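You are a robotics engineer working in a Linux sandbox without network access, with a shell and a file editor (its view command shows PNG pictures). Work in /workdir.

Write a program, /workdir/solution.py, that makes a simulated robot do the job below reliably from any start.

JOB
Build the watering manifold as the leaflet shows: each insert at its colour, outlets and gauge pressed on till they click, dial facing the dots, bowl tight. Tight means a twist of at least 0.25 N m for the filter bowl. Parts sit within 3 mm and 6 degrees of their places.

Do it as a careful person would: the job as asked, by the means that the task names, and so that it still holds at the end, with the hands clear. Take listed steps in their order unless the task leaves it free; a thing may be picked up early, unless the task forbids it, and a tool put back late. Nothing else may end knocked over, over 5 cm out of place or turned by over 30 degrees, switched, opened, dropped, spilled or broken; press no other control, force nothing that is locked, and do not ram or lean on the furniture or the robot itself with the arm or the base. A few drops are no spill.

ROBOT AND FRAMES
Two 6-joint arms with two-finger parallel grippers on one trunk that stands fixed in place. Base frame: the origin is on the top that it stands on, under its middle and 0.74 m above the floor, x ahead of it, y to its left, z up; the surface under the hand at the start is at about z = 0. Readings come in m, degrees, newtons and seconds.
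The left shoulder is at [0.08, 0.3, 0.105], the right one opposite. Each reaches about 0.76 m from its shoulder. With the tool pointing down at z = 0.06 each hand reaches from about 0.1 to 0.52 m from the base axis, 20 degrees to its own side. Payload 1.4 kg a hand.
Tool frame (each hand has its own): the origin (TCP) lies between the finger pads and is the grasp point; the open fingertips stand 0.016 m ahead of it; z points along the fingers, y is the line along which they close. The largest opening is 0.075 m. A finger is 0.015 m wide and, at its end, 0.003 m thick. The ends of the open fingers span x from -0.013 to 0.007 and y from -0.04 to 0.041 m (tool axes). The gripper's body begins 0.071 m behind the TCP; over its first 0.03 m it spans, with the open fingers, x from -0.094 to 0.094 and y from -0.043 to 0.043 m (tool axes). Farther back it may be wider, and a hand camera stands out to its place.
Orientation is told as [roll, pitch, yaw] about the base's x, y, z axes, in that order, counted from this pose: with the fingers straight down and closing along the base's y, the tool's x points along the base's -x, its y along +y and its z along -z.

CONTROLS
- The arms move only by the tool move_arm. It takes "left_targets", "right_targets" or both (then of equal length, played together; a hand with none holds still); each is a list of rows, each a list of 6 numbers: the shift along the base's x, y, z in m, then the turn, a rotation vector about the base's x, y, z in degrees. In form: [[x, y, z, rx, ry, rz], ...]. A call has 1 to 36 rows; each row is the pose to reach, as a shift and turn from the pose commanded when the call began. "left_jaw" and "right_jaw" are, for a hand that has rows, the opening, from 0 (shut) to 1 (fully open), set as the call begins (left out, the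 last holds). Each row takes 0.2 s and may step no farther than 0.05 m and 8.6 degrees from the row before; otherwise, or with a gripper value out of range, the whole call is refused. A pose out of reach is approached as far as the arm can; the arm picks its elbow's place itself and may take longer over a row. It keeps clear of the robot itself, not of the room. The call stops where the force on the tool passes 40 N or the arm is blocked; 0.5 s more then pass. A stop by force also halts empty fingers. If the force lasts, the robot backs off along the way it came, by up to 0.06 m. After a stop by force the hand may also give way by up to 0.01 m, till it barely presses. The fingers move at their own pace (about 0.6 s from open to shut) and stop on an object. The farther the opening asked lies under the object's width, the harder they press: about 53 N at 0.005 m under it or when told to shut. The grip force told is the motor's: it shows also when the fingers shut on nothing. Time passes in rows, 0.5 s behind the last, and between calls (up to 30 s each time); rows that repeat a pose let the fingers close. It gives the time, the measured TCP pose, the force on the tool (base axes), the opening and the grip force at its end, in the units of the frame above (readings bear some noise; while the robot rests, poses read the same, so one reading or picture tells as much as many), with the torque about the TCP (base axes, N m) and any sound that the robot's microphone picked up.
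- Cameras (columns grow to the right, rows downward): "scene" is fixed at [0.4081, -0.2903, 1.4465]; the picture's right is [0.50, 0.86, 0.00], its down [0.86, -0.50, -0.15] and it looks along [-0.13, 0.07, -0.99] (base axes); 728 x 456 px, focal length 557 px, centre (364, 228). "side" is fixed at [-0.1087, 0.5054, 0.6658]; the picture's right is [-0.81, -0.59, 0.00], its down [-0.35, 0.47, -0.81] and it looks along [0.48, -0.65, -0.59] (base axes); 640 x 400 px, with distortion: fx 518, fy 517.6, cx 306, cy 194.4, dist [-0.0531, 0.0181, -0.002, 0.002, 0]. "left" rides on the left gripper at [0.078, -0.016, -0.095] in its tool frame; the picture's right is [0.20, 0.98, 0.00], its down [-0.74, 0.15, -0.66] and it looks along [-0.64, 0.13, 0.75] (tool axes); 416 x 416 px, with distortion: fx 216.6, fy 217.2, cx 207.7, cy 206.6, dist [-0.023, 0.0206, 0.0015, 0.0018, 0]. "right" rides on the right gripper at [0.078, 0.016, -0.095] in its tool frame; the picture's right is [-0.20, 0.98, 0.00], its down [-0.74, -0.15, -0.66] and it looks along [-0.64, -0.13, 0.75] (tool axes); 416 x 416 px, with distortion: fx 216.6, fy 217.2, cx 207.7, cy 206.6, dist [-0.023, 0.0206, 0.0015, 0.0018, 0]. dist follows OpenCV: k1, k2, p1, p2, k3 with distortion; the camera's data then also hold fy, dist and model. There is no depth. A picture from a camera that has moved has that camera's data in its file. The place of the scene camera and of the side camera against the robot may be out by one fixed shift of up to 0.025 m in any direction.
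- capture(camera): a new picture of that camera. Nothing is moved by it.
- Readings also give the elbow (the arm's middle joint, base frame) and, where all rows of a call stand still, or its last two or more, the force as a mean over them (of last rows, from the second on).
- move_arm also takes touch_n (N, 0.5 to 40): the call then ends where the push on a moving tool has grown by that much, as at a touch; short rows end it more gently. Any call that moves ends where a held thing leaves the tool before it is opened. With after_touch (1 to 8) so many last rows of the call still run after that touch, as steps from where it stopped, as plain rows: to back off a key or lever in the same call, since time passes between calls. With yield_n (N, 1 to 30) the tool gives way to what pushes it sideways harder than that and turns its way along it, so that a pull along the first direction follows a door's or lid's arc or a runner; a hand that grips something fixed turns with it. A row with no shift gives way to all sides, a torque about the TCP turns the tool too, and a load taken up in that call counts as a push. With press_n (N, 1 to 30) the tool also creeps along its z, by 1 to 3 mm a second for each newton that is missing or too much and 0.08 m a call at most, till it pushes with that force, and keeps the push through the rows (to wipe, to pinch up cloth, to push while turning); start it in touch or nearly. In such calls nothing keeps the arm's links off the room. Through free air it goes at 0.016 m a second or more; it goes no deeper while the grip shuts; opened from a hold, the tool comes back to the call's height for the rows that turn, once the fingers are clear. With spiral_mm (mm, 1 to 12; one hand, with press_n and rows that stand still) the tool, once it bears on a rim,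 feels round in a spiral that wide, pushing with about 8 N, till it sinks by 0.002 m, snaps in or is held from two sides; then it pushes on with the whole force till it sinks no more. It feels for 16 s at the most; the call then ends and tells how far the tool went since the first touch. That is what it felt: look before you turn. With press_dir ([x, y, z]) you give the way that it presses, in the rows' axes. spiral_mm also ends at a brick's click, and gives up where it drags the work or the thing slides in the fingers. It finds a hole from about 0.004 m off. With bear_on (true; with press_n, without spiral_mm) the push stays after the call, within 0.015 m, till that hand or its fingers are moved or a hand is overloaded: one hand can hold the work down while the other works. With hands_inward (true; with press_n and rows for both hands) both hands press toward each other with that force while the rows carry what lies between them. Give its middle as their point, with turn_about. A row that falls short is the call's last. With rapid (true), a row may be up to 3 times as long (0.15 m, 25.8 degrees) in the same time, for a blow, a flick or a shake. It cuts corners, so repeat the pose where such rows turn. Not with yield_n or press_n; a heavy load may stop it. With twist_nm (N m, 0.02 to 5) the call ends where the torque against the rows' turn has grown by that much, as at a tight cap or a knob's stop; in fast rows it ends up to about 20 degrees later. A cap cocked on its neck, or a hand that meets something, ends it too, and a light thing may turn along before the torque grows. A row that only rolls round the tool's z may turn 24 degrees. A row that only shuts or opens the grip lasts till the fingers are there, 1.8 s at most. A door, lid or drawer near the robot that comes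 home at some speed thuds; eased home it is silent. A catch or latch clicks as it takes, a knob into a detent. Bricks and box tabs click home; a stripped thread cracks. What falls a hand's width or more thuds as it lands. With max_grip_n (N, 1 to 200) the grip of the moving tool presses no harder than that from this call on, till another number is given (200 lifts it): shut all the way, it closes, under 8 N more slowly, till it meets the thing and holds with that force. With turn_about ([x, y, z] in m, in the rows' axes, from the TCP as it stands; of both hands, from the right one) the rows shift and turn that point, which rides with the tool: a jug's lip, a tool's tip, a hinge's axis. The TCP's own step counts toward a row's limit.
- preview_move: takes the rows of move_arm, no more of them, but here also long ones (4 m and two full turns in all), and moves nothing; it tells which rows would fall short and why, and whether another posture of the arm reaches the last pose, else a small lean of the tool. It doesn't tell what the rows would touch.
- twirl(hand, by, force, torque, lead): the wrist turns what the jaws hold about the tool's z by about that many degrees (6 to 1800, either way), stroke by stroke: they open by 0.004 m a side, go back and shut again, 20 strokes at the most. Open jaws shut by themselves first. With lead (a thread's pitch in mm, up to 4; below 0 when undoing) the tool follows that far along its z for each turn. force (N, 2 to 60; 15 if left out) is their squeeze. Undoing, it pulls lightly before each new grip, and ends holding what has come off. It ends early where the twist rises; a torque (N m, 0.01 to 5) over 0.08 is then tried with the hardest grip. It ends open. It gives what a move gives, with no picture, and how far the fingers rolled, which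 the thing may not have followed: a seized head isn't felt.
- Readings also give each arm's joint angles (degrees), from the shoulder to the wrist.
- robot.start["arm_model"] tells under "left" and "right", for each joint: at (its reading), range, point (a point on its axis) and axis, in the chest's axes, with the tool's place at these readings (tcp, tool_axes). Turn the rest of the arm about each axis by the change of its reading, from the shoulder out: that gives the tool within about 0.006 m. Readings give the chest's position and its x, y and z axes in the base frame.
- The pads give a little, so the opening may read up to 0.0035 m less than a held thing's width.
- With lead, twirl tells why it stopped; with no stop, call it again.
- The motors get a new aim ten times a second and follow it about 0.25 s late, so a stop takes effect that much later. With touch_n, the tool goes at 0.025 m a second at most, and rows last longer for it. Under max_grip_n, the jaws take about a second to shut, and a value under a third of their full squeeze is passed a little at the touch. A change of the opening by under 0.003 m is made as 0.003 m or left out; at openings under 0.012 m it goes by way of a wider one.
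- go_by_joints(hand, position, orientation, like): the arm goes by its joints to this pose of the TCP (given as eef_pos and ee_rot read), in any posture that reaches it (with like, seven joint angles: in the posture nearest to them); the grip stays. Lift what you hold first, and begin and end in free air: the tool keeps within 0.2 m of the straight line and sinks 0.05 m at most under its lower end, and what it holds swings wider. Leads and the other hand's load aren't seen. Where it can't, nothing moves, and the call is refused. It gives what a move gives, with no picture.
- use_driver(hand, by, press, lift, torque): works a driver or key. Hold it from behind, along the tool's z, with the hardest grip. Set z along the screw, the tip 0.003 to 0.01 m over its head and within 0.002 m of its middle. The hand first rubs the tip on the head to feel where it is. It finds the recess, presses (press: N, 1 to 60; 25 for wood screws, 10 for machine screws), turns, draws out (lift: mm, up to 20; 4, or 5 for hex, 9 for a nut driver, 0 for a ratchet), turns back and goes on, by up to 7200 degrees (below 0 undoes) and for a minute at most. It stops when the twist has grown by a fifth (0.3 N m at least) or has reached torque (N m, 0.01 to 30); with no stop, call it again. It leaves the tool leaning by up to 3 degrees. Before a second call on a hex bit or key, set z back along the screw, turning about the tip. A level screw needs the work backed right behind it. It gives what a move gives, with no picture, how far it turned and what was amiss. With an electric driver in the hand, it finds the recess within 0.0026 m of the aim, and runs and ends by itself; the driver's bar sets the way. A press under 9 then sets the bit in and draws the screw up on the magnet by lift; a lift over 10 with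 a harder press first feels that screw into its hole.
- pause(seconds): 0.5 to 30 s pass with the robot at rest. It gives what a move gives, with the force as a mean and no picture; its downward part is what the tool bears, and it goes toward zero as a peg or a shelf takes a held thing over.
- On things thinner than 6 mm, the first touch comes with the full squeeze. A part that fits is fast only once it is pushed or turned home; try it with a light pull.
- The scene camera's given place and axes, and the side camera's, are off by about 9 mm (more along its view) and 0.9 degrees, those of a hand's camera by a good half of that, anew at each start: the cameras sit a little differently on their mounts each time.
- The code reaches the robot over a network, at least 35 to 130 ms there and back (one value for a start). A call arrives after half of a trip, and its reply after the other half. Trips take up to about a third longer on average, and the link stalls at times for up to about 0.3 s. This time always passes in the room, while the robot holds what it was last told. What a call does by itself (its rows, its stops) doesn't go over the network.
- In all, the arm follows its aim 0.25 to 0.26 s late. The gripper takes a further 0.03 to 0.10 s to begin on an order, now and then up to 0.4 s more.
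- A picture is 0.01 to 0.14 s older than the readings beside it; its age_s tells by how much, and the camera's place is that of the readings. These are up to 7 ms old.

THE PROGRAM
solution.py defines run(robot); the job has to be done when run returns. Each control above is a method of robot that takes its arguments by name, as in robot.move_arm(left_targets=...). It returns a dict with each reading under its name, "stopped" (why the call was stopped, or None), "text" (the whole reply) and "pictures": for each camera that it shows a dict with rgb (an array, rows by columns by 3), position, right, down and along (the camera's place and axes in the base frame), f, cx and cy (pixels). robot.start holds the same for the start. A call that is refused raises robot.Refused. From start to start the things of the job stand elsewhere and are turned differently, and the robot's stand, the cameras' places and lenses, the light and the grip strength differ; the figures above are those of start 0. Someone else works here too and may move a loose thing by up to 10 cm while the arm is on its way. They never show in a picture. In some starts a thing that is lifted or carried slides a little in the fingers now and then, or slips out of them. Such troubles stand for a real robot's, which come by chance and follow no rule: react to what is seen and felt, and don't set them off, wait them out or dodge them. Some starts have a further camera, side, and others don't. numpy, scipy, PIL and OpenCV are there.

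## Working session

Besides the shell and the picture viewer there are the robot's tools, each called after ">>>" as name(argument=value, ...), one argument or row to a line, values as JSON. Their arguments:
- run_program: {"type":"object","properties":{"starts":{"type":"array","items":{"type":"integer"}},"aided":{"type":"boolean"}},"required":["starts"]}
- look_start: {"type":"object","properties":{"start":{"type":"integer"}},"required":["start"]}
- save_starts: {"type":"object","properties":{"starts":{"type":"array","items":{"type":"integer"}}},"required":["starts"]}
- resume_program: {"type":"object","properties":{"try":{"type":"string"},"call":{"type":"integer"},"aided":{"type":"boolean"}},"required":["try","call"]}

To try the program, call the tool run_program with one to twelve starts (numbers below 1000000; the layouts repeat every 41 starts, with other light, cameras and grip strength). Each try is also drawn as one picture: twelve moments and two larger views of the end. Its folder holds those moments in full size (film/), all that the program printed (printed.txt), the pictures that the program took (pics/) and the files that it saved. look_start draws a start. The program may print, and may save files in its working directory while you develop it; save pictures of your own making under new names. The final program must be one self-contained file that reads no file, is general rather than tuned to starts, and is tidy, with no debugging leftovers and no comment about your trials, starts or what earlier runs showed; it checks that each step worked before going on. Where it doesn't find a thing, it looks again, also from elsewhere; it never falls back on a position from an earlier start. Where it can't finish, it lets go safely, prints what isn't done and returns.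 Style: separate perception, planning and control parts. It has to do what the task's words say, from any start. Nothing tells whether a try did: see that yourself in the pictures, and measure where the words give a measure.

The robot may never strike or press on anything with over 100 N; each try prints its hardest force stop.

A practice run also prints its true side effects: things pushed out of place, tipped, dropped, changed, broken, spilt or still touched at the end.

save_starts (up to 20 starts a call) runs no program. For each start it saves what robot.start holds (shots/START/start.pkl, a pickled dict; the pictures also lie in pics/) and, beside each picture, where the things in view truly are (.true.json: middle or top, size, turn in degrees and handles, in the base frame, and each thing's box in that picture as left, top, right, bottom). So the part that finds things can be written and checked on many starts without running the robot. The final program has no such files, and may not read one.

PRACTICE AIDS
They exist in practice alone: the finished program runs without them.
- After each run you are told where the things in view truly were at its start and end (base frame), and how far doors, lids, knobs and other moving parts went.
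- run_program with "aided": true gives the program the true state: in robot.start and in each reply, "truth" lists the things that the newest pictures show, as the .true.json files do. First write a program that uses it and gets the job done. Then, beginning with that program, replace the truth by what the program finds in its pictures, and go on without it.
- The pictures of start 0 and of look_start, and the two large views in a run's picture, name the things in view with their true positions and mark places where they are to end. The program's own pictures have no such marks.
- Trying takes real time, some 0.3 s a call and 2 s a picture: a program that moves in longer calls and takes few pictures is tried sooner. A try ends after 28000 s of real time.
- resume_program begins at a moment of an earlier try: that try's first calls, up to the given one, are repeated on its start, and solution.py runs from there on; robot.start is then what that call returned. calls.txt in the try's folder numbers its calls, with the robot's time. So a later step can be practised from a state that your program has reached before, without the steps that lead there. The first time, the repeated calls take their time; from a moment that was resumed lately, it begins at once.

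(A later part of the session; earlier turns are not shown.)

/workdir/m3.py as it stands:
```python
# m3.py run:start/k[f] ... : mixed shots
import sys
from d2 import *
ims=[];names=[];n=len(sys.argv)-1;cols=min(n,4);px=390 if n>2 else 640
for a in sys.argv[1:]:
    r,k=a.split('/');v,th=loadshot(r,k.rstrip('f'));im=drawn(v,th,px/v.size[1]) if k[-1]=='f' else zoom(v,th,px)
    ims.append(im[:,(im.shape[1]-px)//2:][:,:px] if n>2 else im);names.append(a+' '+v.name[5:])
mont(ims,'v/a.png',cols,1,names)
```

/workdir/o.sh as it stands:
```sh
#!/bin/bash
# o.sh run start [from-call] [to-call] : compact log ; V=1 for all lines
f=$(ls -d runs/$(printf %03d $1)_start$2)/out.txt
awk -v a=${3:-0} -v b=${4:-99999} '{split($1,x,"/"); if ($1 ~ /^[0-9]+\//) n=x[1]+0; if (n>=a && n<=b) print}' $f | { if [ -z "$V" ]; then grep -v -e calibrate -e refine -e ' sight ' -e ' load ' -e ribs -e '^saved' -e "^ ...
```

>>> run_program(
  starts=[6,9,10,21,15,27,28,29,33,34,35,38],
  aided=true,
)

```text
start 6: the program ran to its end; ended at 1284 s after 917 calls; force stops 0; side effects: none; picture: runs/032_start6/film.png
truly, at the start (base frame, m): blue flow insert middle [0.494, -0.388, 0.014], turned -174.0 degrees; yellow flow insert middle [0.414, -0.187, 0.014], turned 156.0 degrees; red flow insert middle [0.533, -0.407, 0.014], turned -24.0 degrees; white flow insert middle [0.394, -0.33, 0.014], turned 91.0 degrees; green flow insert middle [0.545, -0.217, 0.014], turned 119.0 degrees; filter screen middle [0.402, -0.029, 0.035], turned 60.0 degrees; seal ring middle [0.233, 0.092, 0.011], turned -109.0 degrees; barbed outlet middle [0.234, -0.41, 0.015], turned 156.0 degrees; barbed outlet middle [0.169, -0.58, 0.015], turned -31.0 degrees; barbed outlet middle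 [0.324, -0.51, 0.027], turned -113.0 degrees; barbed outlet middle [0.421, -0.506, 0.015], turned -163.0 degrees; barbed outlet middle [0.625, -0.488, 0.015], turned 115.0 degrees; filter bowl middle [0.468, 0.148, 0.025], turned -152.0 degrees; pressure gauge middle [0.549, -0.149, 0.01], turned 174.0 degrees; tool case middle [0.47, 0.32, 0.058], turned 179.0 degrees; insert strip middle [0.44, -0.34, 0.009], turned -90.0 degrees
truly, at the end (base frame, m): blue flow insert middle [0.342, -0.175, 0.058], turned -144.0 degrees; yellow flow insert middle [0.342, -0.225, 0.058], turned 164.0 degrees; red flow insert middle [0.342, -0.275, 0.058], turned -14.0 degrees; white flow insert middle [0.342, -0.325, 0.058], turned 88.0 degrees; green flow insert middle [0.342, -0.375, 0.058], turned 95.0 degrees; filter screen middle [0.342, -0.055, 0.077], turned 78.0 degrees; seal ring middle [0.343, -0.055, 0.045], turned -122.0 degrees; barbed outlet middle [0.342, -0.275, 0.069], turned -136.0 degrees; barbed outlet middle [0.342, -0.225, 0.069], turned -76.0 degrees; barbed outlet middle [0.342, -0.175, 0.069], turned -37.0 degrees; barbed outlet middle [0.342, -0.325, 0.069], turned -81.0 degrees; barbed outlet middle [0.342, -0.375, 0.069], turned -167.0 degrees; filter bowl middle [0.342, -0.055, 0.087], turned -37.0 degrees; pressure gauge middle [0.342, -0.12, 0.079], turned -90.0 degrees; tool case middle [0.47, 0.32, 0.058], turned 179.0 degrees; ring rest middle [0.233, 0.091, 0.006], turned -108.0 degrees

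start 9: the program ran to its end; ended at 1670 s after 1209 calls; force stops 0; side effects: none; picture: runs/032_start9/film.png
truly, at the start (base frame, m): blue flow insert middle [0.444, -0.497, 0.014], turned 95.0 degrees; yellow flow insert middle [0.359, -0.339, 0.014], turned -31.0 degrees; red flow insert middle [0.436, -0.538, 0.008], turned 89.0 degrees; white flow insert middle [0.492, -0.535, 0.008], turned 85.0 degrees; green flow insert middle [0.39, -0.398, 0.02], turned -90.0 degrees; filter screen middle [0.469, -0.365, 0.035], turned 142.0 degrees; seal ring middle [0.164, -0.023, 0.011], turned -90.0 degrees; barbed outlet middle [0.127, -0.539, 0.027], turned -53.0 degrees; barbed outlet middle [0.213, -0.65, 0.015], turned -59.0 degrees; barbed outlet middle [0.302, -0.56, 0.015], turned 107.0 degrees; barbed outlet middle [0.546, -0.518, 0.015], turned -48.0 degrees; barbed outlet middle [0.376, -0.648, 0.015], turned 145.0 degrees; filter bowl middle [0.418, -0.115, 0.025], turned -166.0 degrees; pressure gauge middle [0.353, -0.207, 0.034], turned -41.0 degrees; tool case middle [0.42, 0.22, 0.058], turned 179.0 degrees; insert strip middle [0.39, -0.44, 0.009], turned -90.0 degrees
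truly, at the end (base frame, m): blue flow insert middle [0.292, -0.275, 0.058], turned 41.0 degrees; yellow flow insert middle [0.292, -0.325, 0.058], turned -35.0 degrees; red flow insert middle [0.292, -0.375, 0.058], turned 147.0 degrees; white flow insert middle [0.292, -0.425, 0.058], turned -161.0 degrees; green flow insert middle [0.292, -0.475, 0.058], turned -86.0 degrees; filter screen middle [0.292, -0.155, 0.077], turned 166.0 degrees; seal ring middle [0.291, -0.155, 0.045], turned -118.0 degrees; barbed outlet middle [0.292, -0.275, 0.069], turned 23.0 degrees; barbed outlet middle [0.292, -0.325, 0.069], turned -91.0 degrees; barbed outlet middle [0.292, -0.425, 0.069], turned -160.0 degrees; barbed outlet middle [0.292, -0.375, 0.069], turned -134.0 degrees; barbed outlet middle [0.292, -0.475, 0.069], turned -145.0 degrees; filter bowl middle [0.292, -0.155, 0.087], turned -73.0 degrees; pressure gauge middle [0.292, -0.22, 0.079], turned -89.0 degrees; tool case middle [0.42, 0.22, 0.058], turned 179.0 degrees; insert strip middle [0.39, -0.44, 0.009], turned -90.0 degrees

start 10: the program ran to its end; ended at 1503 s after 1038 calls; force stops 0; side effects: none; picture: runs/032_start10/film.png
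truly, at the start (base frame, m): blue flow insert middle [0.397, -0.4, 0.014], turned -146.0 degrees; yellow flow insert middle [0.494, -0.229, 0.014], turned -44.0 degrees; red flow insert middle [0.545, -0.334, 0.014], turned 82.0 degrees; white flow insert middle [0.404, -0.36, 0.014], turned 107.0 degrees; green flow insert middle [0.402, -0.197, 0.014], turned -9.0 degrees; filter screen middle [0.357, 0.133, 0.035], turned 78.0 degrees; seal ring middle [0.223, 0.088, 0.011], turned -93.0 degrees; barbed outlet middle [0.225, -0.479, 0.015], turned -26.0 degrees; barbed outlet middle [0.321, -0.557, 0.015], turned 124.0 degrees; barbed outlet middle [0.422, -0.5, 0.027], turned -66.0 degrees; barbed outlet middle [0.452, -0.569, 0.015], turned 99.0 degrees; barbed outlet middle [0.506, -0.498, 0.015], turned 98.0 degrees; filter bowl middle [0.528, 0.078, 0.025], turned -53.0 degrees; pressure gauge middle [0.526, -0.069, 0.01], turned 142.0 degrees; tool case middle [0.47, 0.32, 0.058], turned 179.0 degrees; ring rest middle [0.223, 0.088, 0.006], turned -93.0 degrees
truly, at the end (base frame, m): blue flow insert middle [0.342, -0.175, 0.058], turned -127.0 degrees; yellow flow insert middle [0.342, -0.225, 0.058], turned -35.0 degrees; red flow insert middle [0.342, -0.275, 0.058], turned -152.0 degrees; white flow insert middle [0.342, -0.325, 0.058], turned 115.0 degrees; green flow insert middle [0.342, -0.375, 0.058], turned -34.0 degrees; filter screen middle [0.342, -0.055, 0.077], turned 64.0 degrees; seal ring middle [0.342, -0.055, 0.045], turned -112.0 degrees; barbed outlet middle [0.342, -0.225, 0.069], turned -101.0 degrees; barbed outlet middle [0.342, -0.275, 0.069], turned -110.0 degrees; barbed outlet middle [0.342, -0.175, 0.069], turned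 0.0 degrees; barbed outlet middle [0.342, -0.375, 0.069], turned -111.0 degrees; barbed outlet middle [0.342, -0.325, 0.069], turned -81.0 degrees; filter bowl middle [0.342, -0.055, 0.087], turned -108.0 degrees; pressure gauge middle [0.342, -0.12, 0.079], turned -90.0 degrees; tool case middle [0.47, 0.32, 0.058], turned 179.0 degrees; ring rest middle [0.224, 0.088, 0.006], turned -93.0 degrees

start 21: the program ran to its end; ended at 1585 s after 1052 calls; force stops 0; side effects: none; picture: runs/032_start21/film.png
truly, at the start (base frame, m): blue flow insert middle [0.514, -0.389, 0.014], turned -145.0 degrees; yellow flow insert middle [0.404, -0.277, 0.008], turned -172.0 degrees; red flow insert middle [0.44, -0.424, 0.02], turned -90.0 degrees; white flow insert middle [0.44, -0.34, 0.02], turned -90.0 degrees; green flow insert middle [0.44, -0.298, 0.02], turned -90.0 degrees; filter screen middle [0.512, -0.275, 0.035], turned -126.0 degrees; seal ring middle [0.256, 0.057, 0.011], turned -81.0 degrees; barbed outlet middle [0.161, -0.503, 0.015], turned -153.0 degrees; barbed outlet middle [0.369, -0.531, 0.027], turned -90.0 degrees; barbed outlet middle [0.284, -0.442, 0.015], turned -148.0 degrees; barbed outlet middle [0.609, -0.524, 0.015], turned -133.0 degrees; barbed outlet middle [0.472, -0.552, 0.015], turned -145.0 degrees; filter bowl middle [0.426, 0.131, 0.025], turned 174.0 degrees; pressure gauge middle [0.393, -0.032, 0.034], turned -133.0 degrees; tool case middle [0.47, 0.32, 0.058], turned 179.0 degrees; ring rest middle [0.256, 0.057, 0.006], turned -81.0 degrees
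truly, at the end (base frame, m): blue flow insert middle [0.342, -0.175, 0.058], turned -120.0 degrees; yellow flow insert middle [0.342, -0.225, 0.058], turned -17.0 degrees; red flow insert middle [0.343, -0.275, 0.058], turned -63.0 degrees; white flow insert middle [0.342, -0.325, 0.058], turned -94.0 degrees; green flow insert middle [0.342, -0.375, 0.058], turned -57.0 degrees; filter screen middle [0.342, -0.055, 0.077], turned -76.0 degrees; seal ring middle [0.341, -0.055, 0.045], turned -90.0 degrees; barbed outlet middle [0.342, -0.225, 0.069], turned -76.0 degrees; barbed outlet middle [0.342, -0.175, 0.069], turned -26.0 degrees; barbed outlet middle [0.342, -0.325, 0.069], turned -129.0 degrees; barbed outlet middle [0.342, -0.375, 0.069], turned -133.0 degrees; barbed outlet middle [0.342, -0.275, 0.069], turned -109.0 degrees; filter bowl middle [0.342, -0.055, 0.087], turned -60.0 degrees; pressure gauge middle [0.393, -0.032, 0.034], turned -133.0 degrees; tool case middle [0.47, 0.32, 0.058], turned 179.0 degrees; insert strip middle [0.44, -0.34, 0.009], turned -90.0 degrees

start 15: the program ran to its end; ended at 1275 s after 921 calls; force stops 0; side effects: none; picture: runs/032_start15/film.png
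truly, at the start (base frame, m): blue flow insert middle [0.44, -0.482, 0.02], turned -90.0 degrees; yellow flow insert middle [0.497, -0.31, 0.014], turned 102.0 degrees; red flow insert middle [0.333, -0.592, 0.014], turned -20.0 degrees; white flow insert middle [0.517, -0.368, 0.014], turned 113.0 degrees; green flow insert middle [0.543, -0.433, 0.014], turned 153.0 degrees; filter screen middle [0.533, -0.226, 0.035], turned -121.0 degrees; seal ring middle [0.237, -0.06, 0.011], turned -121.0 degrees; barbed outlet middle [0.204, -0.464, 0.015], turned 9.0 degrees; barbed outlet middle [0.234, -0.676, 0.015], turned -21.0 degrees; barbed outlet middle [0.423, -0.608, 0.027], turned -62.0 degrees; barbed outlet middle [0.581, -0.592, 0.015], turned -160.0 degrees; barbed outlet middle [0.553, -0.51, 0.015], turned 140.0 degrees; filter bowl middle [0.455, -0.007, 0.025], turned -17.0 degrees; pressure gauge middle [0.467, -0.134, 0.01], turned 122.0 degrees; tool case middle [0.47, 0.22, 0.058], turned 179.0 degrees; insert strip middle [0.44, -0.44, 0.009], turned -90.0 degrees
truly, at the end (base frame, m): blue flow insert middle [0.342, -0.275, 0.058], turned -55.0 degrees; yellow flow insert middle [0.342, -0.325, 0.058], turned 101.0 degrees; red flow insert middle [0.342, -0.375, 0.058], turned -1.0 degrees; white flow insert middle [0.342, -0.425, 0.058], turned 108.0 degrees; green flow insert middle [0.342, -0.475, 0.058], turned 133.0 degrees; filter screen middle [0.342, -0.155, 0.077], turned -102.0 degrees; seal ring middle [0.343, -0.155, 0.045], turned -155.0 degrees; barbed outlet middle [0.342, -0.325, 0.069], turned -106.0 degrees; barbed outlet middle [0.342, -0.375, 0.069], turned -150.0 degrees; barbed outlet middle [0.342, -0.275, 0.069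], turned -25.0 degrees; barbed outlet middle [0.342, -0.475, 0.069], turned -78.0 degrees; barbed outlet middle [0.342, -0.425, 0.069], turned -160.0 degrees; filter bowl middle [0.342, -0.155, 0.087], turned -162.0 degrees; pressure gauge middle [0.342, -0.22, 0.079], turned -89.0 degrees; tool case middle [0.47, 0.22, 0.058], turned 179.0 degrees; insert strip middle [0.44, -0.441, 0.009], turned -90.0 degrees

start 27: the program ran to its end; ended at 1411 s after 994 calls; force stops 0; side effects: none; picture: runs/032_start27/film.png
truly, at the start (base frame, m): blue flow insert middle [0.543, -0.482, 0.014], turned 20.0 degrees; yellow flow insert middle [0.397, -0.356, 0.014], turned 168.0 degrees; red flow insert middle [0.414, -0.636, 0.014], turned -4.0 degrees; white flow insert middle [0.399, -0.429, 0.014], turned 132.0 degrees; green flow insert middle [0.5, -0.342, 0.014], turned 133.0 degrees; filter screen middle [0.514, -0.235, 0.035], turned -49.0 degrees; seal ring middle [0.388, 0.005, 0.011], turned -103.0 degrees; barbed outlet middle [0.233, -0.568, 0.027], turned -125.0 degrees; barbed outlet middle [0.239, -0.688, 0.015], turned 134.0 degrees; barbed outlet middle [0.212, -0.496, 0.015], turned -52.0 degrees; barbed outlet middle [0.359, -0.665, 0.015], turned -39.0 degrees; barbed outlet middle [0.343, -0.551, 0.015], turned 178.0 degrees; filter bowl middle [0.414, -0.124, 0.025], turned 83.0 degrees; pressure gauge middle [0.411, -0.273, 0.01], turned 26.0 degrees; insert strip middle [0.44, -0.44, 0.009], turned -90.0 degrees; tool case middle [0.47, 0.22, 0.058], turned 179.0 degrees
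truly, at the end (base frame, m): blue flow insert middle [0.342, -0.275, 0.058], turned 49.0 degrees; yellow flow insert middle [0.342, -0.325, 0.058], turned 179.0 degrees; red flow insert middle [0.342, -0.375, 0.058], turned 24.0 degrees; white flow insert middle [0.342, -0.425, 0.058], turned 97.0 degrees; green flow insert middle [0.342, -0.475, 0.058], turned 101.0 degrees; filter screen middle [0.342, -0.155, 0.077], turned -21.0 degrees; seal ring middle [0.342, -0.155, 0.045], turned -163.0 degrees; barbed outlet middle [0.342, -0.275, 0.069], turned -70.0 degrees; barbed outlet middle [0.342, -0.425, 0.069], turned -141.0 degrees; barbed outlet middle [0.342, -0.375, 0.069], turned -162.0 degrees; barbed outlet middle [0.342, -0.325, 0.069], turned -91.0 degrees; barbed outlet middle [0.342, -0.475, 0.069], turned -125.0 degrees; filter bowl middle [0.342, -0.155, 0.087], turned -4.0 degrees; pressure gauge middle [0.342, -0.22, 0.079], turned -90.0 degrees; tool case middle [0.47, 0.22, 0.058], turned 179.0 degrees; insert strip middle [0.44, -0.44, 0.009], turned -90.0 degrees

start 28: the program ran to its end; ended at 1453 s after 978 calls; force stops 0; side effects: none; picture: runs/032_start28/film.png
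truly, at the start (base frame, m): blue flow insert middle [0.476, -0.444, 0.014], turned -37.0 degrees; yellow flow insert middle [0.479, -0.247, 0.014], turned -96.0 degrees; red flow insert middle [0.435, -0.471, 0.02], turned -90.0 degrees; white flow insert middle [0.542, -0.255, 0.014], turned -104.0 degrees; green flow insert middle [0.5, -0.302, 0.014], turned -166.0 degrees; filter screen middle [0.33, 0.127, 0.035], turned -125.0 degrees; seal ring middle [0.236, 0.006, 0.011], turned -61.0 degrees; barbed outlet middle [0.272, -0.476, 0.015], turned 138.0 degrees; barbed outlet middle [0.28, -0.561, 0.015], turned -60.0 degrees; barbed outlet middle [0.342, -0.471, 0.015], turned 72.0 degrees; barbed outlet middle [0.503, -0.533, 0.015], turned -36.0 degrees; barbed outlet middle [0.54, -0.405, 0.015], turned 18.0 degrees; filter bowl middle [0.47, 0.066, 0.025], turned -27.0 degrees; pressure gauge middle [0.42, -0.2, 0.01], turned -116.0 degrees; tool case middle [0.47, 0.32, 0.058], turned 179.0 degrees; insert strip middle [0.436, -0.387, 0.009], turned -90.0 degrees
truly, at the end (base frame, m): blue flow insert middle [0.342, -0.175, 0.058], turned -10.0 degrees; yellow flow insert middle [0.342, -0.225, 0.058], turned -92.0 degrees; red flow insert middle [0.342, -0.275, 0.058], turned 15.0 degrees; white flow insert middle [0.342, -0.325, 0.058], turned -107.0 degrees; green flow insert middle [0.342, -0.375, 0.058], turned -86.0 degrees; filter screen middle [0.342, -0.055, 0.077], turned -135.0 degrees; seal ring middle [0.342, -0.055, 0.045], turned -59.0 degrees; barbed outlet middle [0.342, -0.275, 0.069], turned -130.0 degrees; barbed outlet middle [0.342, -0.175, 0.069], turned 152.0 degrees; barbed outlet middle [0.342, -0.225, 0.069], turned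 -120.0 degrees; barbed outlet middle [0.342, -0.325, 0.069], turned -78.0 degrees; barbed outlet middle [0.342, -0.375, 0.069], turned -121.0 degrees; filter bowl middle [0.342, -0.055, 0.087], turned -148.0 degrees; pressure gauge middle [0.342, -0.12, 0.079], turned -90.0 degrees; tool case middle [0.47, 0.32, 0.058], turned 179.0 degrees; insert strip middle [0.436, -0.387, 0.009], turned -90.0 degrees

start 29: the program ran to its end; ended at 1319 s after 941 calls; force stops 0; side effects: none; picture: runs/032_start29/film.png
truly, at the start (base frame, m): blue flow insert middle [0.437, -0.423, 0.02], turned -89.0 degrees; yellow flow insert middle [0.516, -0.239, 0.014], turned -97.0 degrees; red flow insert middle [0.511, -0.501, 0.014], turned 128.0 degrees; white flow insert middle [0.54, -0.435, 0.014], turned -39.0 degrees; green flow insert middle [0.49, -0.346, 0.008], turned 93.0 degrees; filter screen middle [0.541, -0.17, 0.035], turned 68.0 degrees; seal ring middle [0.398, 0.077, 0.011], turned -81.0 degrees; barbed outlet middle [0.142, -0.475, 0.015], turned 65.0 degrees; barbed outlet middle [0.301, -0.603, 0.015], turned 31.0 degrees; barbed outlet middle [0.245, -0.505, 0.015], turned 124.0 degrees; barbed outlet middle [0.5, -0.585, 0.015], turned -117.0 degrees; barbed outlet middle [0.433, -0.574, 0.027], turned -113.0 degrees; filter bowl middle [0.446, -0.032, 0.025], turned -77.0 degrees; pressure gauge middle [0.411, -0.146, 0.034], turned -144.0 degrees; tool case middle [0.47, 0.27, 0.058], turned 179.0 degrees; ring rest middle [0.398, 0.077, 0.006], turned -81.0 degrees
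truly, at the end (base frame, m): blue flow insert middle [0.342, -0.225, 0.058], turned -52.0 degrees; yellow flow insert middle [0.342, -0.275, 0.058], turned -81.0 degrees; red flow insert middle [0.342, -0.325, 0.058], turned 147.0 degrees; white flow insert middle [0.342, -0.375, 0.058], turned -45.0 degrees; green flow insert middle [0.342, -0.425, 0.058], turned 101.0 degrees; filter screen middle [0.342, -0.105, 0.077], turned 88.0 degrees; seal ring middle [0.342, -0.105, 0.045], turned 169.0 degrees; barbed outlet middle [0.342, -0.425, 0.069], turned -127.0 degrees; barbed outlet middle [0.342, -0.275, 0.069], turned -120.0 degrees; barbed outlet middle [0.342, -0.375, 0.069], turned -161.0 degrees; barbed outlet middle [0.342, -0.325, 0.069], turned -105.0 degrees; barbed outlet middle [0.342, -0.225, 0.069], turned -59.0 degrees; filter bowl middle [0.342, -0.105, 0.087], turned -77.0 degrees; pressure gauge middle [0.342, -0.17, 0.079], turned -89.0 degrees; tool case middle [0.47, 0.27, 0.058], turned 179.0 degrees; insert strip middle [0.436, -0.381, 0.009], turned -89.0 degrees

start 33: the program ran to its end; ended at 1439 s after 991 calls; force stops 0; side effects: none; picture: runs/032_start33/film.png
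truly, at the start (base frame, m): blue flow insert middle [0.44, -0.382, 0.02], turned -90.0 degrees; yellow flow insert middle [0.51, -0.232, 0.014], turned 129.0 degrees; red flow insert middle [0.54, -0.361, 0.014], turned 100.0 degrees; white flow insert middle [0.44, -0.34, 0.02], turned -90.0 degrees; green flow insert middle [0.47, -0.205, 0.014], turned 81.0 degrees; filter screen middle [0.219, -0.354, 0.035], turned -7.0 degrees; seal ring middle [0.357, 0.074, 0.011], turned -71.0 degrees; barbed outlet middle [0.221, -0.452, 0.015], turned 73.0 degrees; barbed outlet middle [0.305, -0.623, 0.015], turned -54.0 degrees; barbed outlet middle [0.328, -0.489, 0.015], turned -71.0 degrees; barbed outlet middle [0.409, -0.542, 0.015], turned -149.0 degrees; barbed outlet middle [0.533, -0.49, 0.015], turned -161.0 degrees; filter bowl middle [0.465, 0.074, 0.025], turned 146.0 degrees; pressure gauge middle [0.535, -0.154, 0.01], turned 105.0 degrees; tool case middle [0.47, 0.32, 0.058], turned 179.0 degrees; ring rest middle [0.357, 0.074, 0.006], turned -71.0 degrees
truly, at the end (base frame, m): blue flow insert middle [0.342, -0.175, 0.058], turned -21.0 degrees; yellow flow insert middle [0.342, -0.225, 0.058], turned 141.0 degrees; red flow insert middle [0.342, -0.275, 0.058], turned 107.0 degrees; white flow insert middle [0.342, -0.325, 0.058], turned -92.0 degrees; green flow insert middle [0.343, -0.375, 0.058], turned -18.0 degrees; filter screen middle [0.342, -0.055, 0.077], turned 90.0 degrees; seal ring middle [0.343, -0.055, 0.045], turned 178.0 degrees; barbed outlet middle [0.342, -0.225, 0.069], turned -106.0 degrees; barbed outlet middle [0.342, -0.175, 0.069], turned 151.0 degrees; barbed outlet middle [0.342, -0.275, 0.069], turned -109.0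 degrees; barbed outlet middle [0.342, -0.325, 0.069], turned -81.0 degrees; barbed outlet middle [0.342, -0.375, 0.069], turned 138.0 degrees; filter bowl middle [0.342, -0.055, 0.087], turned -52.0 degrees; pressure gauge middle [0.342, -0.12, 0.079], turned -90.0 degrees; tool case middle [0.47, 0.32, 0.058], turned 179.0 degrees; insert strip middle [0.44, -0.34, 0.009], turned -90.0 degrees

start 34: the program ran to its end; ended at 1319 s after 942 calls; force stops 0; side effects: none; picture: runs/032_start34/film.png
truly, at the start (base frame, m): blue flow insert middle [0.455, -0.375, 0.02], turned -87.0 degrees; yellow flow insert middle [0.441, -0.184, 0.014], turned -95.0 degrees; red flow insert middle [0.523, -0.277, 0.014], turned 60.0 degrees; white flow insert middle [0.521, -0.368, 0.014], turned -66.0 degrees; green flow insert middle [0.45, -0.291, 0.02], turned -87.0 degrees; filter screen middle [0.407, 0.144, 0.035], turned 126.0 degrees; seal ring middle [0.232, -0.029, 0.011], turned -98.0 degrees; barbed outlet middle [0.212, -0.441, 0.015], turned 20.0 degrees; barbed outlet middle [0.291, -0.446, 0.027], turned -91.0 degrees; barbed outlet middle [0.272, -0.53, 0.015], turned -171.0 degrees; barbed outlet middle [0.412, -0.524, 0.015], turned -104.0 degrees; barbed outlet middle [0.504, -0.528, 0.015], turned -143.0 degrees; filter bowl middle [0.492, 0.083, 0.025], turned -5.0 degrees; pressure gauge middle [0.467, -0.041, 0.01], turned -50.0 degrees; tool case middle [0.47, 0.32, 0.058], turned 179.0 degrees; coiled garden hose middle [0.46, -0.72, 0.032], turned -90.0 degrees
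truly, at the end (base frame, m): blue flow insert middle [0.342, -0.175, 0.058], turned -55.0 degrees; yellow flow insert middle [0.342, -0.225, 0.058], turned 49.0 degrees; red flow insert middle [0.342, -0.275, 0.058], turned 49.0 degrees; white flow insert middle [0.342, -0.325, 0.058], turned -157.0 degrees; green flow insert middle [0.342, -0.375, 0.058], turned -112.0 degrees; filter screen middle [0.342, -0.055, 0.077], turned 106.0 degrees; seal ring middle [0.341, -0.056, 0.045], turned -112.0 degrees; barbed outlet middle [0.342, -0.225, 0.069], turned -91.0 degrees; barbed outlet middle [0.342, -0.175, 0.069], turned -28.0 degrees; barbed outlet middle [0.342, -0.275, 0.069], turned -104.0 degrees; barbed outlet middle [0.342, -0.325, 0.069], turned -81.0 degrees; barbed outlet middle [0.342, -0.375, 0.069], turned -134.0 degrees; filter bowl middle [0.342, -0.055, 0.087], turned -91.0 degrees; pressure gauge middle [0.342, -0.12, 0.079], turned -90.0 degrees; tool case middle [0.47, 0.32, 0.058], turned 179.0 degrees; insert strip middle [0.453, -0.333, 0.009], turned -86.0 degrees

start 35: the program ran to its end; ended at 1298 s after 935 calls; force stops 0; side effects: none; picture: runs/032_start35/film.png
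truly, at the start (base frame, m): blue flow insert middle [0.491, -0.431, 0.014], turned 113.0 degrees; yellow flow insert middle [0.395, -0.287, 0.014], turned -7.0 degrees; red flow insert middle [0.44, -0.424, 0.02], turned -90.0 degrees; white flow insert middle [0.501, -0.371, 0.014], turned -76.0 degrees; green flow insert middle [0.528, -0.299, 0.014], turned -94.0 degrees; filter screen middle [0.529, -0.122, 0.035], turned 174.0 degrees; seal ring middle [0.315, 0.053, 0.011], turned -111.0 degrees; barbed outlet middle [0.305, -0.461, 0.015], turned -87.0 degrees; barbed outlet middle [0.3, -0.606, 0.015], turned -119.0 degrees; barbed outlet middle [0.358, -0.513, 0.027], turned -85.0 degrees; barbed outlet middle [0.434, -0.496, 0.015], turned -180.0 degrees; barbed outlet middle [0.564, -0.403, 0.015], turned -133.0 degrees; filter bowl middle [0.484, 0.124, 0.025], turned -87.0 degrees; pressure gauge middle [0.435, 0.015, 0.01], turned 20.0 degrees; tool case middle [0.47, 0.32, 0.058], turned 179.0 degrees; ring rest middle [0.315, 0.053, 0.006], turned -111.0 degrees
truly, at the end (base frame, m): blue flow insert middle [0.342, -0.175, 0.058], turned 152.0 degrees; yellow flow insert middle [0.342, -0.225, 0.058], turned 2.0 degrees; red flow insert middle [0.342, -0.275, 0.058], turned -67.0 degrees; white flow insert middle [0.342, -0.325, 0.058], turned -66.0 degrees; green flow insert middle [0.342, -0.375, 0.058], turned -73.0 degrees; filter screen middle [0.342, -0.055, 0.077], turned -168.0 degrees; seal ring middle [0.342, -0.055, 0.045], turned -157.0 degrees; barbed outlet middle [0.342, -0.325, 0.069], turned -82.0 degrees; barbed outlet middle [0.342, -0.225, 0.069], turned -118.0 degrees; barbed outlet middle [0.342, -0.175, 0.069],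 turned -19.0 degrees; barbed outlet middle [0.342, -0.275, 0.069], turned -130.0 degrees; barbed outlet middle [0.342, -0.375, 0.069], turned -121.0 degrees; filter bowl middle [0.342, -0.055, 0.087], turned -57.0 degrees; pressure gauge middle [0.342, -0.12, 0.079], turned -90.0 degrees; tool case middle [0.47, 0.32, 0.058], turned 179.0 degrees; insert strip middle [0.44, -0.34, 0.009], turned -90.0 degrees

start 38: the program ran to its end; ended at 1289 s after 914 calls; force stops 0; side effects: none; picture: runs/032_start38/film.png
truly, at the start (base frame, m): blue flow insert middle [0.374, -0.395, 0.02], turned -89.0 degrees; yellow flow insert middle [0.423, -0.268, 0.014], turned -178.0 degrees; red flow insert middle [0.375, -0.437, 0.02], turned -89.0 degrees; white flow insert middle [0.441, -0.46, 0.014], turned -93.0 degrees; green flow insert middle [0.435, -0.421, 0.014], turned -127.0 degrees; filter screen middle [0.176, -0.28, 0.035], turned -138.0 degrees; seal ring middle [0.286, 0.079, 0.011], turned -69.0 degrees; barbed outlet middle [0.152, -0.508, 0.015], turned 134.0 degrees; barbed outlet middle [0.242, -0.528, 0.015], turned 64.0 degrees; barbed outlet middle [0.325, -0.524, 0.015], turned 132.0 degrees; barbed outlet middle [0.481, -0.638, 0.015], turned 160.0 degrees; barbed outlet middle [0.411, -0.549, 0.015], turned -68.0 degrees; filter bowl middle [0.46, 0.097, 0.025], turned -66.0 degrees; pressure gauge middle [0.418, -0.07, 0.01], turned -15.0 degrees; tool case middle [0.42, 0.27, 0.058], turned 179.0 degrees; insert strip middle [0.373, -0.353, 0.009], turned -89.0 degrees
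truly, at the end (base frame, m): blue flow insert middle [0.292, -0.225, 0.058], turned -63.0 degrees; yellow flow insert middle [0.292, -0.275, 0.058], turned 177.0 degrees; red flow insert middle [0.292, -0.325, 0.058], turned -67.0 degrees; white flow insert middle [0.292, -0.375, 0.058], turned -81.0 degrees; green flow insert middle [0.292, -0.425, 0.058], turned -137.0 degrees; filter screen middle [0.292, -0.105, 0.077], turned 168.0 degrees; seal ring middle [0.291, -0.105, 0.045], turned -53.0 degrees; barbed outlet middle [0.292, -0.325, 0.069], turned -120.0 degrees; barbed outlet middle [0.292, -0.275, 0.069], turned -120.0 degrees; barbed outlet middle [0.292, -0.375, 0.069], turned -165.0 degrees; barbed outlet middle [0.292, -0.425, 0.069], turned -127.0 degrees; barbed outlet middle [0.292, -0.225, 0.069], turned 151.0 degrees; filter bowl middle [0.292, -0.105, 0.087], turned -78.0 degrees; pressure gauge middle [0.292, -0.17, 0.079], turned -90.0 degrees; tool case middle [0.42, 0.27, 0.058], turned 179.0 degrees; insert strip middle [0.373, -0.355, 0.009], turned -89.0 degrees
```

```bash
cd /workdir; grep -a -e SETBACK -e END -e Error -e "Not done" -e built -e " feel " runs/032_*/out.txt | sed 's/runs.032_start//; s/.out.txt//' | cut -c1-150
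```

```text
10:405/598s feel 1.5 [-1.2  0.  26.3] [-0.5 -1.3  4. ]
10:410/605s feel 2.5 [-2.   0.6 12.1] [-0.8 -1.8  5.1]
10:412/608s feel 3.5 [-2.6  0.4 11.9] [ 0.2 -4.7  5.1]
10:543/818s feel 1.5 [-1.1  0.1  9.3] [ 0.1 -1.3  4.3]
10:545/822s feel 2.5 [-1.7  0.6  9. ] [-0.7 -2.6  4.8]
10:547/826s feel 3.5 [-1.4  0.7  8.7] [ 1.  -4.6  6.6]
10:624/932s feel 1.5 [-1.7  0.9  8.9] [-1.6 -0.8  4. ]
10:626/935s feel 2.5 [-2.6  1.2  8.8] [-2.  -1.6  4. ]
10:707/1034s feel 1.5 [-0.8  0.9 16.8] [1.5 0.8 4.1]
10:709/1038s feel 2.5 [-1.   1.1 16.7] [0.7 0.8 3. ]
10:711/1042s feel 3.5 [-1.1  1.  16.6] [-0.5 -0.9  2.8]
10:716/1047s SETBACK it doesn't go in 
10:1001/1453s feel 1.5 [-1.   0.9 11.4] [-0.5  0.   0.7]
10:The manifold is built.
10:END 1038 1503.1 191.576020189
15:398/543s feel 1.5 [-1.9  1.7  8.5] [-2.6 -2.1  6.5]
15:400/546s feel 2.5 [-2.1  2.1  8.3] [-5.2 -1.9  8.4]
15:476/663s feel 1.5 [-1.6  1.6  9.3] [-2.  -0.1  4.1]
15:478/666s feel 2.5 [-1.4  2.1  8.9] [-3.5  0.2  5.7]
15:507/723s SETBACK the right arm was stopped in row 33 (right hand): the held thing left the tool; the commanded pose is now the measured one 
15:The manifold is built.
15:END 921 1275.2 145.089344269
21:115/188s SETBACK the fingers are held up 
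21:429/637s feel 1.5 [-2.   0.4  9.3] [-0.3 -2.1  4.7]
21:431/640s feel 2.5 [-1.7  0.7  8.9] [ 0.3 -3.2  5.8]
21:502/755s feel 1.5 [-0.6  0.  31.3] [-0.3 -0.8  5.6]
21:504/759s feel 2.5 [-0.6 -0.1 31.1] [-0.7 -0.8  3.6]
21:506/762s feel 3.5 [-1.1  1.1 31. ] [-0.1 -0.4  3.1]
21:615/906s feel 1.5 [-1.   0.1  8.4] [ 0.1 -1.7  4. ]
21:695/1004s feel 1.5 [-0.7  1.7  8.3] [-1.7 -1.5  4.6]
21:697/1008s feel 2.5 [-1.8  2.1  8.3] [-1.1 -1.4  4.6]
21:961/1366s SETBACK it isn't where it was seen 
21:975/1398s SETBACK it isn't where it was seen 
21:987/1427s SETBACK it isn't where it was seen 
21:999/1456s SETBACK it isn't where it was seen 
21:1011/1486s SETBACK it isn't where it was seen 
21:1023/1516s SETBACK it isn't where it was seen 
21:1036/1547s SETBACK it isn't where it was seen 
21:1049/1578s SETBACK it isn't where it was seen 
21:Not done: gauge
21:END 1052 1585.3 303.082270036
27:178/252s SETBACK it doesn't go in 
27:395/556s feel 1.5 [-1.6 -0.7 11. ] [ 0.1 -1.3  2.7]
27:397/559s feel 2.5 [-1.9 -0.3 10.7] [ 0.5 -1.9  4.5]
27:465/658s feel 1.5 [-1.6  2.2 25.7] [-4.8 -2.5  6.5]
27:467/662s feel 2.5 [-1.4  2.3 25.4] [-4.  -0.1  4.6]
27:469/666s feel 3.5 [-1.1  2.3 25.1] [-4.6 -1.   5.7]
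27:541/775s feel 1.5 [-1.9  1.5 10.3] [-2.6 -0.5  5.5]
27:543/779s feel 2.5 [-2.   1.7 10.2] [-3.4  0.1  5.8]
27:545/783s feel 3.5 [-2.   1.6 10.1] [-4.8 -0.9  6.9]
27:619/889s feel 1.5 [-0.8  1.3  9.1] [-0.3 -1.5  3.9]
27:621/892s feel 2.5 [-0.9  2.2  9.1] [-0.9 -2.   4.9]
27:The manifold is built.
27:END 994 1411.3 191.179845869
28:181/281s SETBACK the hand can't get at it 
28:373/558s feel 1.5 [ 2.3  1.8 10.1] [-3.2  0.6  5.7]
28:375/562s feel 2.5 [ 2.4  1.9 10. ] [-3.4 -0.1  4.9]
28:377/566s feel 3.5 [2.3 2.4 9.6] [-2.5  1.7  5.3]
28:559/872s feel 1.5 [-1.3 -0.5  9.8] [-0.8 -1.6  4.7]
28:561/876s feel 2.5 [-2.3 -0.4  9.6] [-0.2 -2.   3.4]
28:563/879s feel 3.5 [-1.7  0.4  8.8] [-0.5 -3.5  6.1]
28:The manifold is built.
28:END 978 1453.2 203.337721692
29:541/754s feel 1.5 [-0.7  1.5  9.2] [-3.9 -1.4  5.1]
29:543/758s feel 2.5 [-1.   1.9  9. ] [-2.7 -1.3  6. ]
29:545/761s feel 3.5 [-1.4  2.4  8.7] [-6.2 -0.8  9. ]
29:681/931s feel 1.5 [ 0.2  0.3 15.8] [-0.4 -0.1  2.4]
29:The manifold is built.
29:END 941 1318.8 135.109960986
33:302/429s feel 1.5 [2.  1.5 9.6] [-2.6 -0.2  5.2]
33:304/432s feel 2.5 [1.5 1.5 9.2] [-4.3  0.9  5.3]
33:501/753s feel 1.5 [-0.7  0.9  8.2] [-0.1 -1.4  4.7]
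33:525/796s SETBACK it isn't where it was seen 
33:591/887s feel 1.5 [-1.8  0.7  9.2] [-2.8 -1.5  5.2]
33:593/891s feel 2.5 [-2.4  1.1  9. ] [-1.9 -2.2  4.2]
33:595/895s feel 3.5 [-1.9  1.7  8.4] [-3.5 -4.7  5.2]
33:678/1004s feel 1.5 [ 0.4 -2.5 17.9] [1.8 1.9 6.5]
33:680/1007s feel 2.5 [ 0.6 -2.  17.9] [3.8 2.3 6.5]
33:682/1011s feel 3.5 [-0.7 -1.8 17.4] [2.9 2.4 5.1]
33:687/1016s SETBACK it doesn't go in 
33:707/1035s feel 1.5 [-0.6 -0.2 16.5] [-0.7  0.5  0.3]
33:709/1038s feel 2.5 [-0.5  0.5 13.9] [0.4 0.4 0.4]
33:The manifold is built.
33:END 991 1439.4 177.496481893
34:368/511s feel 1.5 [-1.6  0.3  9.8] [ 0.  -2.4  5.7]
34:370/514s feel 2.5 [-2.1  0.3  9.5] [ 0.9 -2.8  5. ]
34:372/518s feel 3.5 [-2.1  1.1  9.1] [ 1.  -4.1  6.7]
34:486/697s feel 1.5 [-1.1  0.3  9.1] [ 0.6 -1.7  3.6]
34:488/700s feel 2.5 [-1.7  0.5  9.1] [ 0.9 -2.7  3.9]
34:648/903s feel 1.5 [-0.2  0.2 15.9] [2.1 0.  0.9]
34:The manifold is built.
34:END 942 1318.8 162.611583109
35:426/599s feel 1.5 [0.8 0.4 9. ] [-0.5 -1.2  5.2]
35:497/710s feel 1.5 [-0.9  0.5  9.6] [-0.9 -2.5  4.2]
35:499/713s feel 2.5 [-2.1  0.5  9.1] [-1.7 -2.9  4.4]
35:501/717s feel 3.5 [-1.9  0.4  8.8] [-0.5 -5.3  6.8]
35:571/811s feel 1.5 [-0.3  1.6  8.1] [-1.4 -1.6  5.4]
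35:652/905s feel 1.5 [ 0.1 -0.7 17. ] [0.1 1.2 1. ]
35:654/909s feel 2.5 [-0.3 -0.8 14.2] [0.9 0.4 1.4]
35:894/1246s feel 1.5 [-0.2  3.5 13.9] [-0.2 -1.   2.4]
35:The manifold is built.
35:END 935 1297.8 180.008964885
38:288/408s feel 1.5 [1.9 1.5 9.7] [-4.4  1.2  7.2]
38:290/412s feel 2.5 [1.5 1.5 9.6] [-4.5  0.5  6.1]
38:292/415s feel 3.5 [1.9 1.8 9.2] [-5.8  0.9  6.5]
38:450/650s feel 1.5 [-1.6  1.7  9.9] [-3.7 -3.1  7.4]
38:452/654s feel 2.5 [-1.2  1.6  9.7] [-5.7 -1.7  8.1]
38:454/657s feel 3.5 [-0.5  2.1  9.3] [-6.2 -1.6  9. ]
38:549/790s feel 1.5 [-1.3  1.2  8.5] [-1.3 -1.9  5.6]
38:551/793s feel 2.5 [-1.4  1.5  8.3] [-4.1 -1.9  5.3]
38:553/797s feel 3.5 [-1.   1.5  7.7] [-4.5 -3.2  8.9]
38:635/896s feel 1.5 [-2.3  1.4 16.1] [ 1.3 -0.6  3.1]
38:637/900s feel 2.5 [-3.2  1.1 15.9] [0.9 0.  4.7]
38:639/903s feel 3.5 [-5.6 -0.3 15.7] [ 2.3 -1.1  6.1]
38:644/909s SETBACK it doesn't go in 
38:The manifold is built.
38:END 914 1289.2 154.17315734
6:337/458s feel 1.5 [-1.8  0.7  9.9] [ 0.  -2.4  4.7]
6:339/462s feel 2.5 [-1.3  1.   9.3] [ 1.6 -4.4  6.5]
6:390/533s feel 1.5 [-2.8  2.7 10. ] [0.7 0.2 3.4]
6:392/537s feel 2.5 [-3.4  2.7 10.2] [ 0.9 -1.3  3.4]
6:467/647s feel 1.5 [-1.8  0.   9. ] [-0.8 -1.4  3.9]
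6:469/650s feel 2.5 [-2.8  0.7  8.7] [ 1.7 -3.3  4.7]
6:486/682s SETBACK the hand can't get at it 
6:545/778s feel 1.5 [-0.2  1.5  8.8] [-0.7 -0.9  3.5]
6:547/782s feel 2.5 [-0.3  2.   8.4] [-0.7 -2.9  5.4]
6:The manifold is built.
6:END 917 1284.1 173.420517709
9:441/608s feel 1.5 [-1.1  1.1  9. ] [-0.2 -3.7  4.3]
9:443/612s feel 2.5 [-2.1  0.8  8.7] [-1.4 -3.1  5.8]
9:445/615s feel 3.5 [-2.3  0.7  8.8] [-0.4 -4.5  5.9]
9:494/682s feel 1.5 [-1.2  2.1 26.1] [-3.  -0.6  5. ]
9:500/690s feel 2.5 [-0.9  2.2 11.1] [-3.  -0.6  5.4]
9:502/694s feel 3.5 [-2.2  2.8 11.1] [-4.5 -0.1  7.4]
9:597/824s feel 1.5 [-0.5  1.   8.1] [-1.  -0.2  4.6]
9:665/925s feel 1.5 [-0.5  1.   7. ] [-3.   0.1  2.7]
9:667/928s feel 2.5 [-0.6  1.8  6.5] [-1.1 -1.6  3.3]
9:669/932s feel 3.5 [-1.1  2.6  6.1] [-3.4 -2.9  6.7]
9:750/1023s feel 1.5 [-1.2  1.8 16. ] [0.3 0.3 4.2]
9:752/1027s feel 2.5 [-2.8  5.5 15. ] [1.9 0.8 5.1]
9:754/1030s feel 3.5 [-3.2  7.8 13.6] [1.2 0.8 6.5]
9:759/1036s SETBACK it doesn't go in 
9:779/1053s feel 1.5 [-1.3  2.  15.6] [0.2 0.1 4. ]
9:1020/1385s feel 1.5 [-1.1 -2.5  9.6] [-1.4  0.4  6.7]
9:1022/1389s feel 2.5 [-1.1 -2.5  9.6] [-4.1 -0.4  7.1]
9:1024/1392s feel 3.5 [-0.6 -2.9  9.2] [-1.9  0.6  9.1]
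9:1029/1398s SETBACK it doesn't go in 
9:1049/1415s feel 1.5 [ 0.   0.4 16.2] [-5.1 -1.8 14.4]
9:1051/1418s feel 2.5 [ 0.2  2.4 16.7] [-4.2  0.1 13.9]
9:1053/1422s feel 3.5 [-0.8  2.3 16.7] [-6.1 -0.3 16.2]
9:1074/1443s SETBACK the fingers didn't get hold of it 
9:1082/1455s SETBACK it isn't where it was seen 
9:1104/1500s SETBACK it isn't where it was seen 
9:1117/1532s SETBACK the hand can't get at it 
9:The manifold is built.
9:END 1209 1670.2 206.057466815
```

```bash
cd /workdir && V=1 ./o.sh 32 21 935 990 | cut -c1-160 | head -70; ls runs/032_start21/p*.jpg | tail -45 | head -16 | tr '\n' ' '; grep -a "^\[(" runs/032_start21/out.txt
```

```text
936/1327s turn 164 0.5 48.2 22.3 [-0.9 0.4 0.7]
937/1327s turn 163 0.46 48.5 22.6 [-1.6 -0.2 2.3]
938/1328s turn 161 0.45 48.2 21.9 [-2.9 -1.7 -0.5]
939/1329s turn 160 0.4 48.2 21.3 [-1.3 -1.5 1.]
940/1330s turn 158 0.36 48.2 20.8 [3.2 3.1 3.3]
941/1330s turn 157 0.23 48.2 20 [-0.2 0.5 0.7]
943/1332s turn 155 0.48 47.5 33.5 [-1.3 0.3 0.7]
944/1333s turn 154 0.53 47.5 32.9 [-0.4 1.4 2.2]
945/1334s turn 152 0.75 47.5 33.7 [-0.6 3.2 1.7]
950/1338s sight (87 0.935 [-0.5 0.3 0.2 -0.3 0 -0.1])
950/1338s verify filter bowl [-0.3 0.7 -1.2 0.4 0.8 -2.1] 147 0.831 ((screen [342 -55 77.] 0 -76) (ring [341 -55 45.] 0 -90) (bowl [342 -55 87.] 0 -60))
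950/1338s agreement (2.6946502 1.0161558)
saved filter_bowl 950
950/1338s ===== gauge
953/1347s dial 0.4 0.032109465
953/1347s refine gauge [391.6 -29.7 33.3] lean 0 0 False 96 0.701
953/1347s dial 0.43 0.025967302
953/1347s refine gauge [412.2 -22.3 17.3] lean 67 43 False 89 0.618
953/1347s dial 0.403 0.032375127
953/1347s refine gauge [382.4 -28.4 45.3] lean 0 0 False 68 0.436
953/1347s dial -0.882 0.020101983
953/1347s refine gauge [405.1 -41.3 9.8] lean 90 90 False 16.3 0.121
953/1347s dial 0.653 0.043398913
953/1347s refine gauge [384.1 -23.3 31.4] lean 22 22 False 39 0.218
956/1354s refine holder [443.7 -127.8 11.] lean 0 0 False 50 0.562
956/1354s refine holder [444.4 -126.4 10.9] lean 0 0 False 52 0.571
956/1354s refine holder [444.4 -126.4 10.9] lean 0 0 False 52 0.571
956/1354s refine rest [254.8 63.5 5.5] lean 0 0 False 36 0.5
956/1354s dial -0.413 0.009933893
956/1354s refine gauge [385.5 91 9.8] lean 90 90 False 16.9 0.349
956/1354s dial -0.887 0.020198448
956/1354s refine gauge [390.8 -25.5 33.3] lean 0 0 False 51 0.329
956/1354s dial -0.654 0.005258856
956/1354s refine gauge [393 -24.5 33.3] lean 0 0 False 63.7 0.691
956/1354s refine rest [254.8 63.5 5.5] lean 0 0 False 36 0.5
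956/1354s fetch [391 -25.2 33.] 0.27 6.15 ((r -12 0)) [8.4 0 54.] 33
961/1366s pregrasp [0 0 0 0 0 0.] 0 0
961/1366s agreement (0.0 0.0)
gauge: it isn't where it was seen
961/1366s SETBACK it isn't where it was seen 
966/1379s refine holder [443.2 -123.5 11.] lean 0 0 False 65 0.956
966/1379s refine holder [442.8 -124.7 10.8] lean 0 0 False 66 0.971
966/1379s refine rest [252.2 63.8 5.5] lean 0 0 False 57 0.905
966/1379s refine gauge [390.3 -30.1 33.3] lean 0 0 False 46.7 0.72
966/1379s refine gauge [390 -30.2 33.] lean 0 0 False 46.4 0.715
970/1386s dial 0.714 0.040593248
970/1386s refine gauge [396.2 -33.1 33.3] lean 0 0 False 75 0.694
970/1386s dial 0.722 0.036797762
970/1386s refine gauge [429.3 -36.6 17.3] lean 67 67 False 35 0.337
970/1386s dial 0.714 0.04055794
970/1386s refine gauge [394.9 -31.6 33.4] lean 0 0 False 76 0.704
970/1386s fetch [394.8 -31.4 33.3] 0.043 7 ((r -12 0)) [8.4 0 54.] 33
975/1398s pregrasp [0 0 0 0 0 0.] 0 0
975/1398s agreement (0.0 0.0)
gauge: it isn't where it was seen
975/1398s SETBACK it isn't where it was seen 
979/1408s refine gauge [393.4 -29.3 33.3] lean 0 0 False 101 0.732
979/1408s dial 0.433 0.026112115
979/1408s refine gauge [413.5 -22.1 17.3] lean 67 42 False 90 0.625
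979/1408s dial 0.416 0.034304637
979/1408s refine gauge [384.7 -30.2 45.3] lean 0 0 False 63 0.401
979/1408s dial -0.879 0.02461811
979/1408s refine gauge [401.6 -27.5 9.8] lean 90 90 False 28.3 0.207
979/1408s refine gauge [391.8 -29.4 33.3] lean 0 0 False 101 0.737
982/1414s refine gauge [373.4 102.8 10.2] lean 90 90 False 18.4 0.39
982/1414s dial 0.539 0.026157448
982/1414s refine gauge [363.2 -33.1 22.2] lean 90 90 False 16.1 0.1
982/1414s dial -0.663 0.0062632454
982/1414s refine gauge [393.4 -25.5 33.2] lean 0 0 False 74 0.629
982/1414s fetch [390.5 -24.9 33.] 0.401 6.26 ((r -12 0)) [8.4 0 54.] 33
runs/032_start21/p112_load.jpg runs/032_start21/p113_verify.jpg runs/032_start21/p114_inspect_screen.jpg runs/032_start21/p115_pregrasp.jpg runs/032_start21/p116_load.jpg runs/032_start21/p117_load.jpg runs/032_start21/p118_load.jpg runs/032_start21/p119_load.jpg runs/032_start21/p120_load.jpg runs/032_start21/p121_verify.jpg runs/032_start21/p122_inspect_bowl.jpg runs/032_start21/p123_pregrasp.jpg runs/032_start21/p124_load.jpg runs/032_start21/p125_load.jpg runs/032_start21/p126_pregrasp.jpg runs/032_start21/p127_load.jpg [('board', [333.0, -197.0, 30.0]), ('outlet', [283.0, -439.0, 15.0]), ('outlet', [160.0, -500.0, 15.0]), ('leaflet', [661.0, -221.0, 130.0]), ('case', [471.0, 323.0, 57.0]), ('hose', [455.0, -714.0, 31.0]), ('strip', [439.0, -339.0, 9.0]), ('holder', [445.0, -127.0, 11.0]), ('bowl', [427.0, 134.0, 25.0]), ('ring', [256.0, 61.0, 11.0]), ('outlet', [471.0, -550.0, 15.0]), ('outlet', [607.0, -522.0, 15.0]), ('gauge', [394.0, -29.0, 33.0]), ('screen', [511.0, -271.0, 35.0]), ('outlet', [370.0, -528.0, 27.0]), ('yellow', [403.0, -274.0, 8.0]), ('blue', [513.0, -387.0, 14.0]), ('red', [438.0, -422.0, 20.0]), ('green', [439.0, -297.0, 20.0]), ('white', [439.0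, -339.0, 20.0])]
```

```bash
cd /workdir && ls runs/032_start21/p*.jpg | tail -28 | head -8 | tr '\n' ' '; k=$(ls runs/032_start21/p*pregrasp.jpg | tail -8 | head -1 | sed 's/.*p\([0-9]*\)_pregrasp.jpg/\1/'); echo $k; ./py m3.py 32:21/$((10#$k-1))f 32:21/${k}f
```

```text
runs/032_start21/p129_load.jpg runs/032_start21/p130_load.jpg runs/032_start21/p131_load.jpg runs/032_start21/p132_verify.jpg runs/032_start21/p133_inspect_gauge.jpg runs/032_start21/p134_inspect_gauge.jpg runs/032_start21/p135_pregrasp.jpg runs/032_start21/p136_inspect_gauge.jpg 135
```

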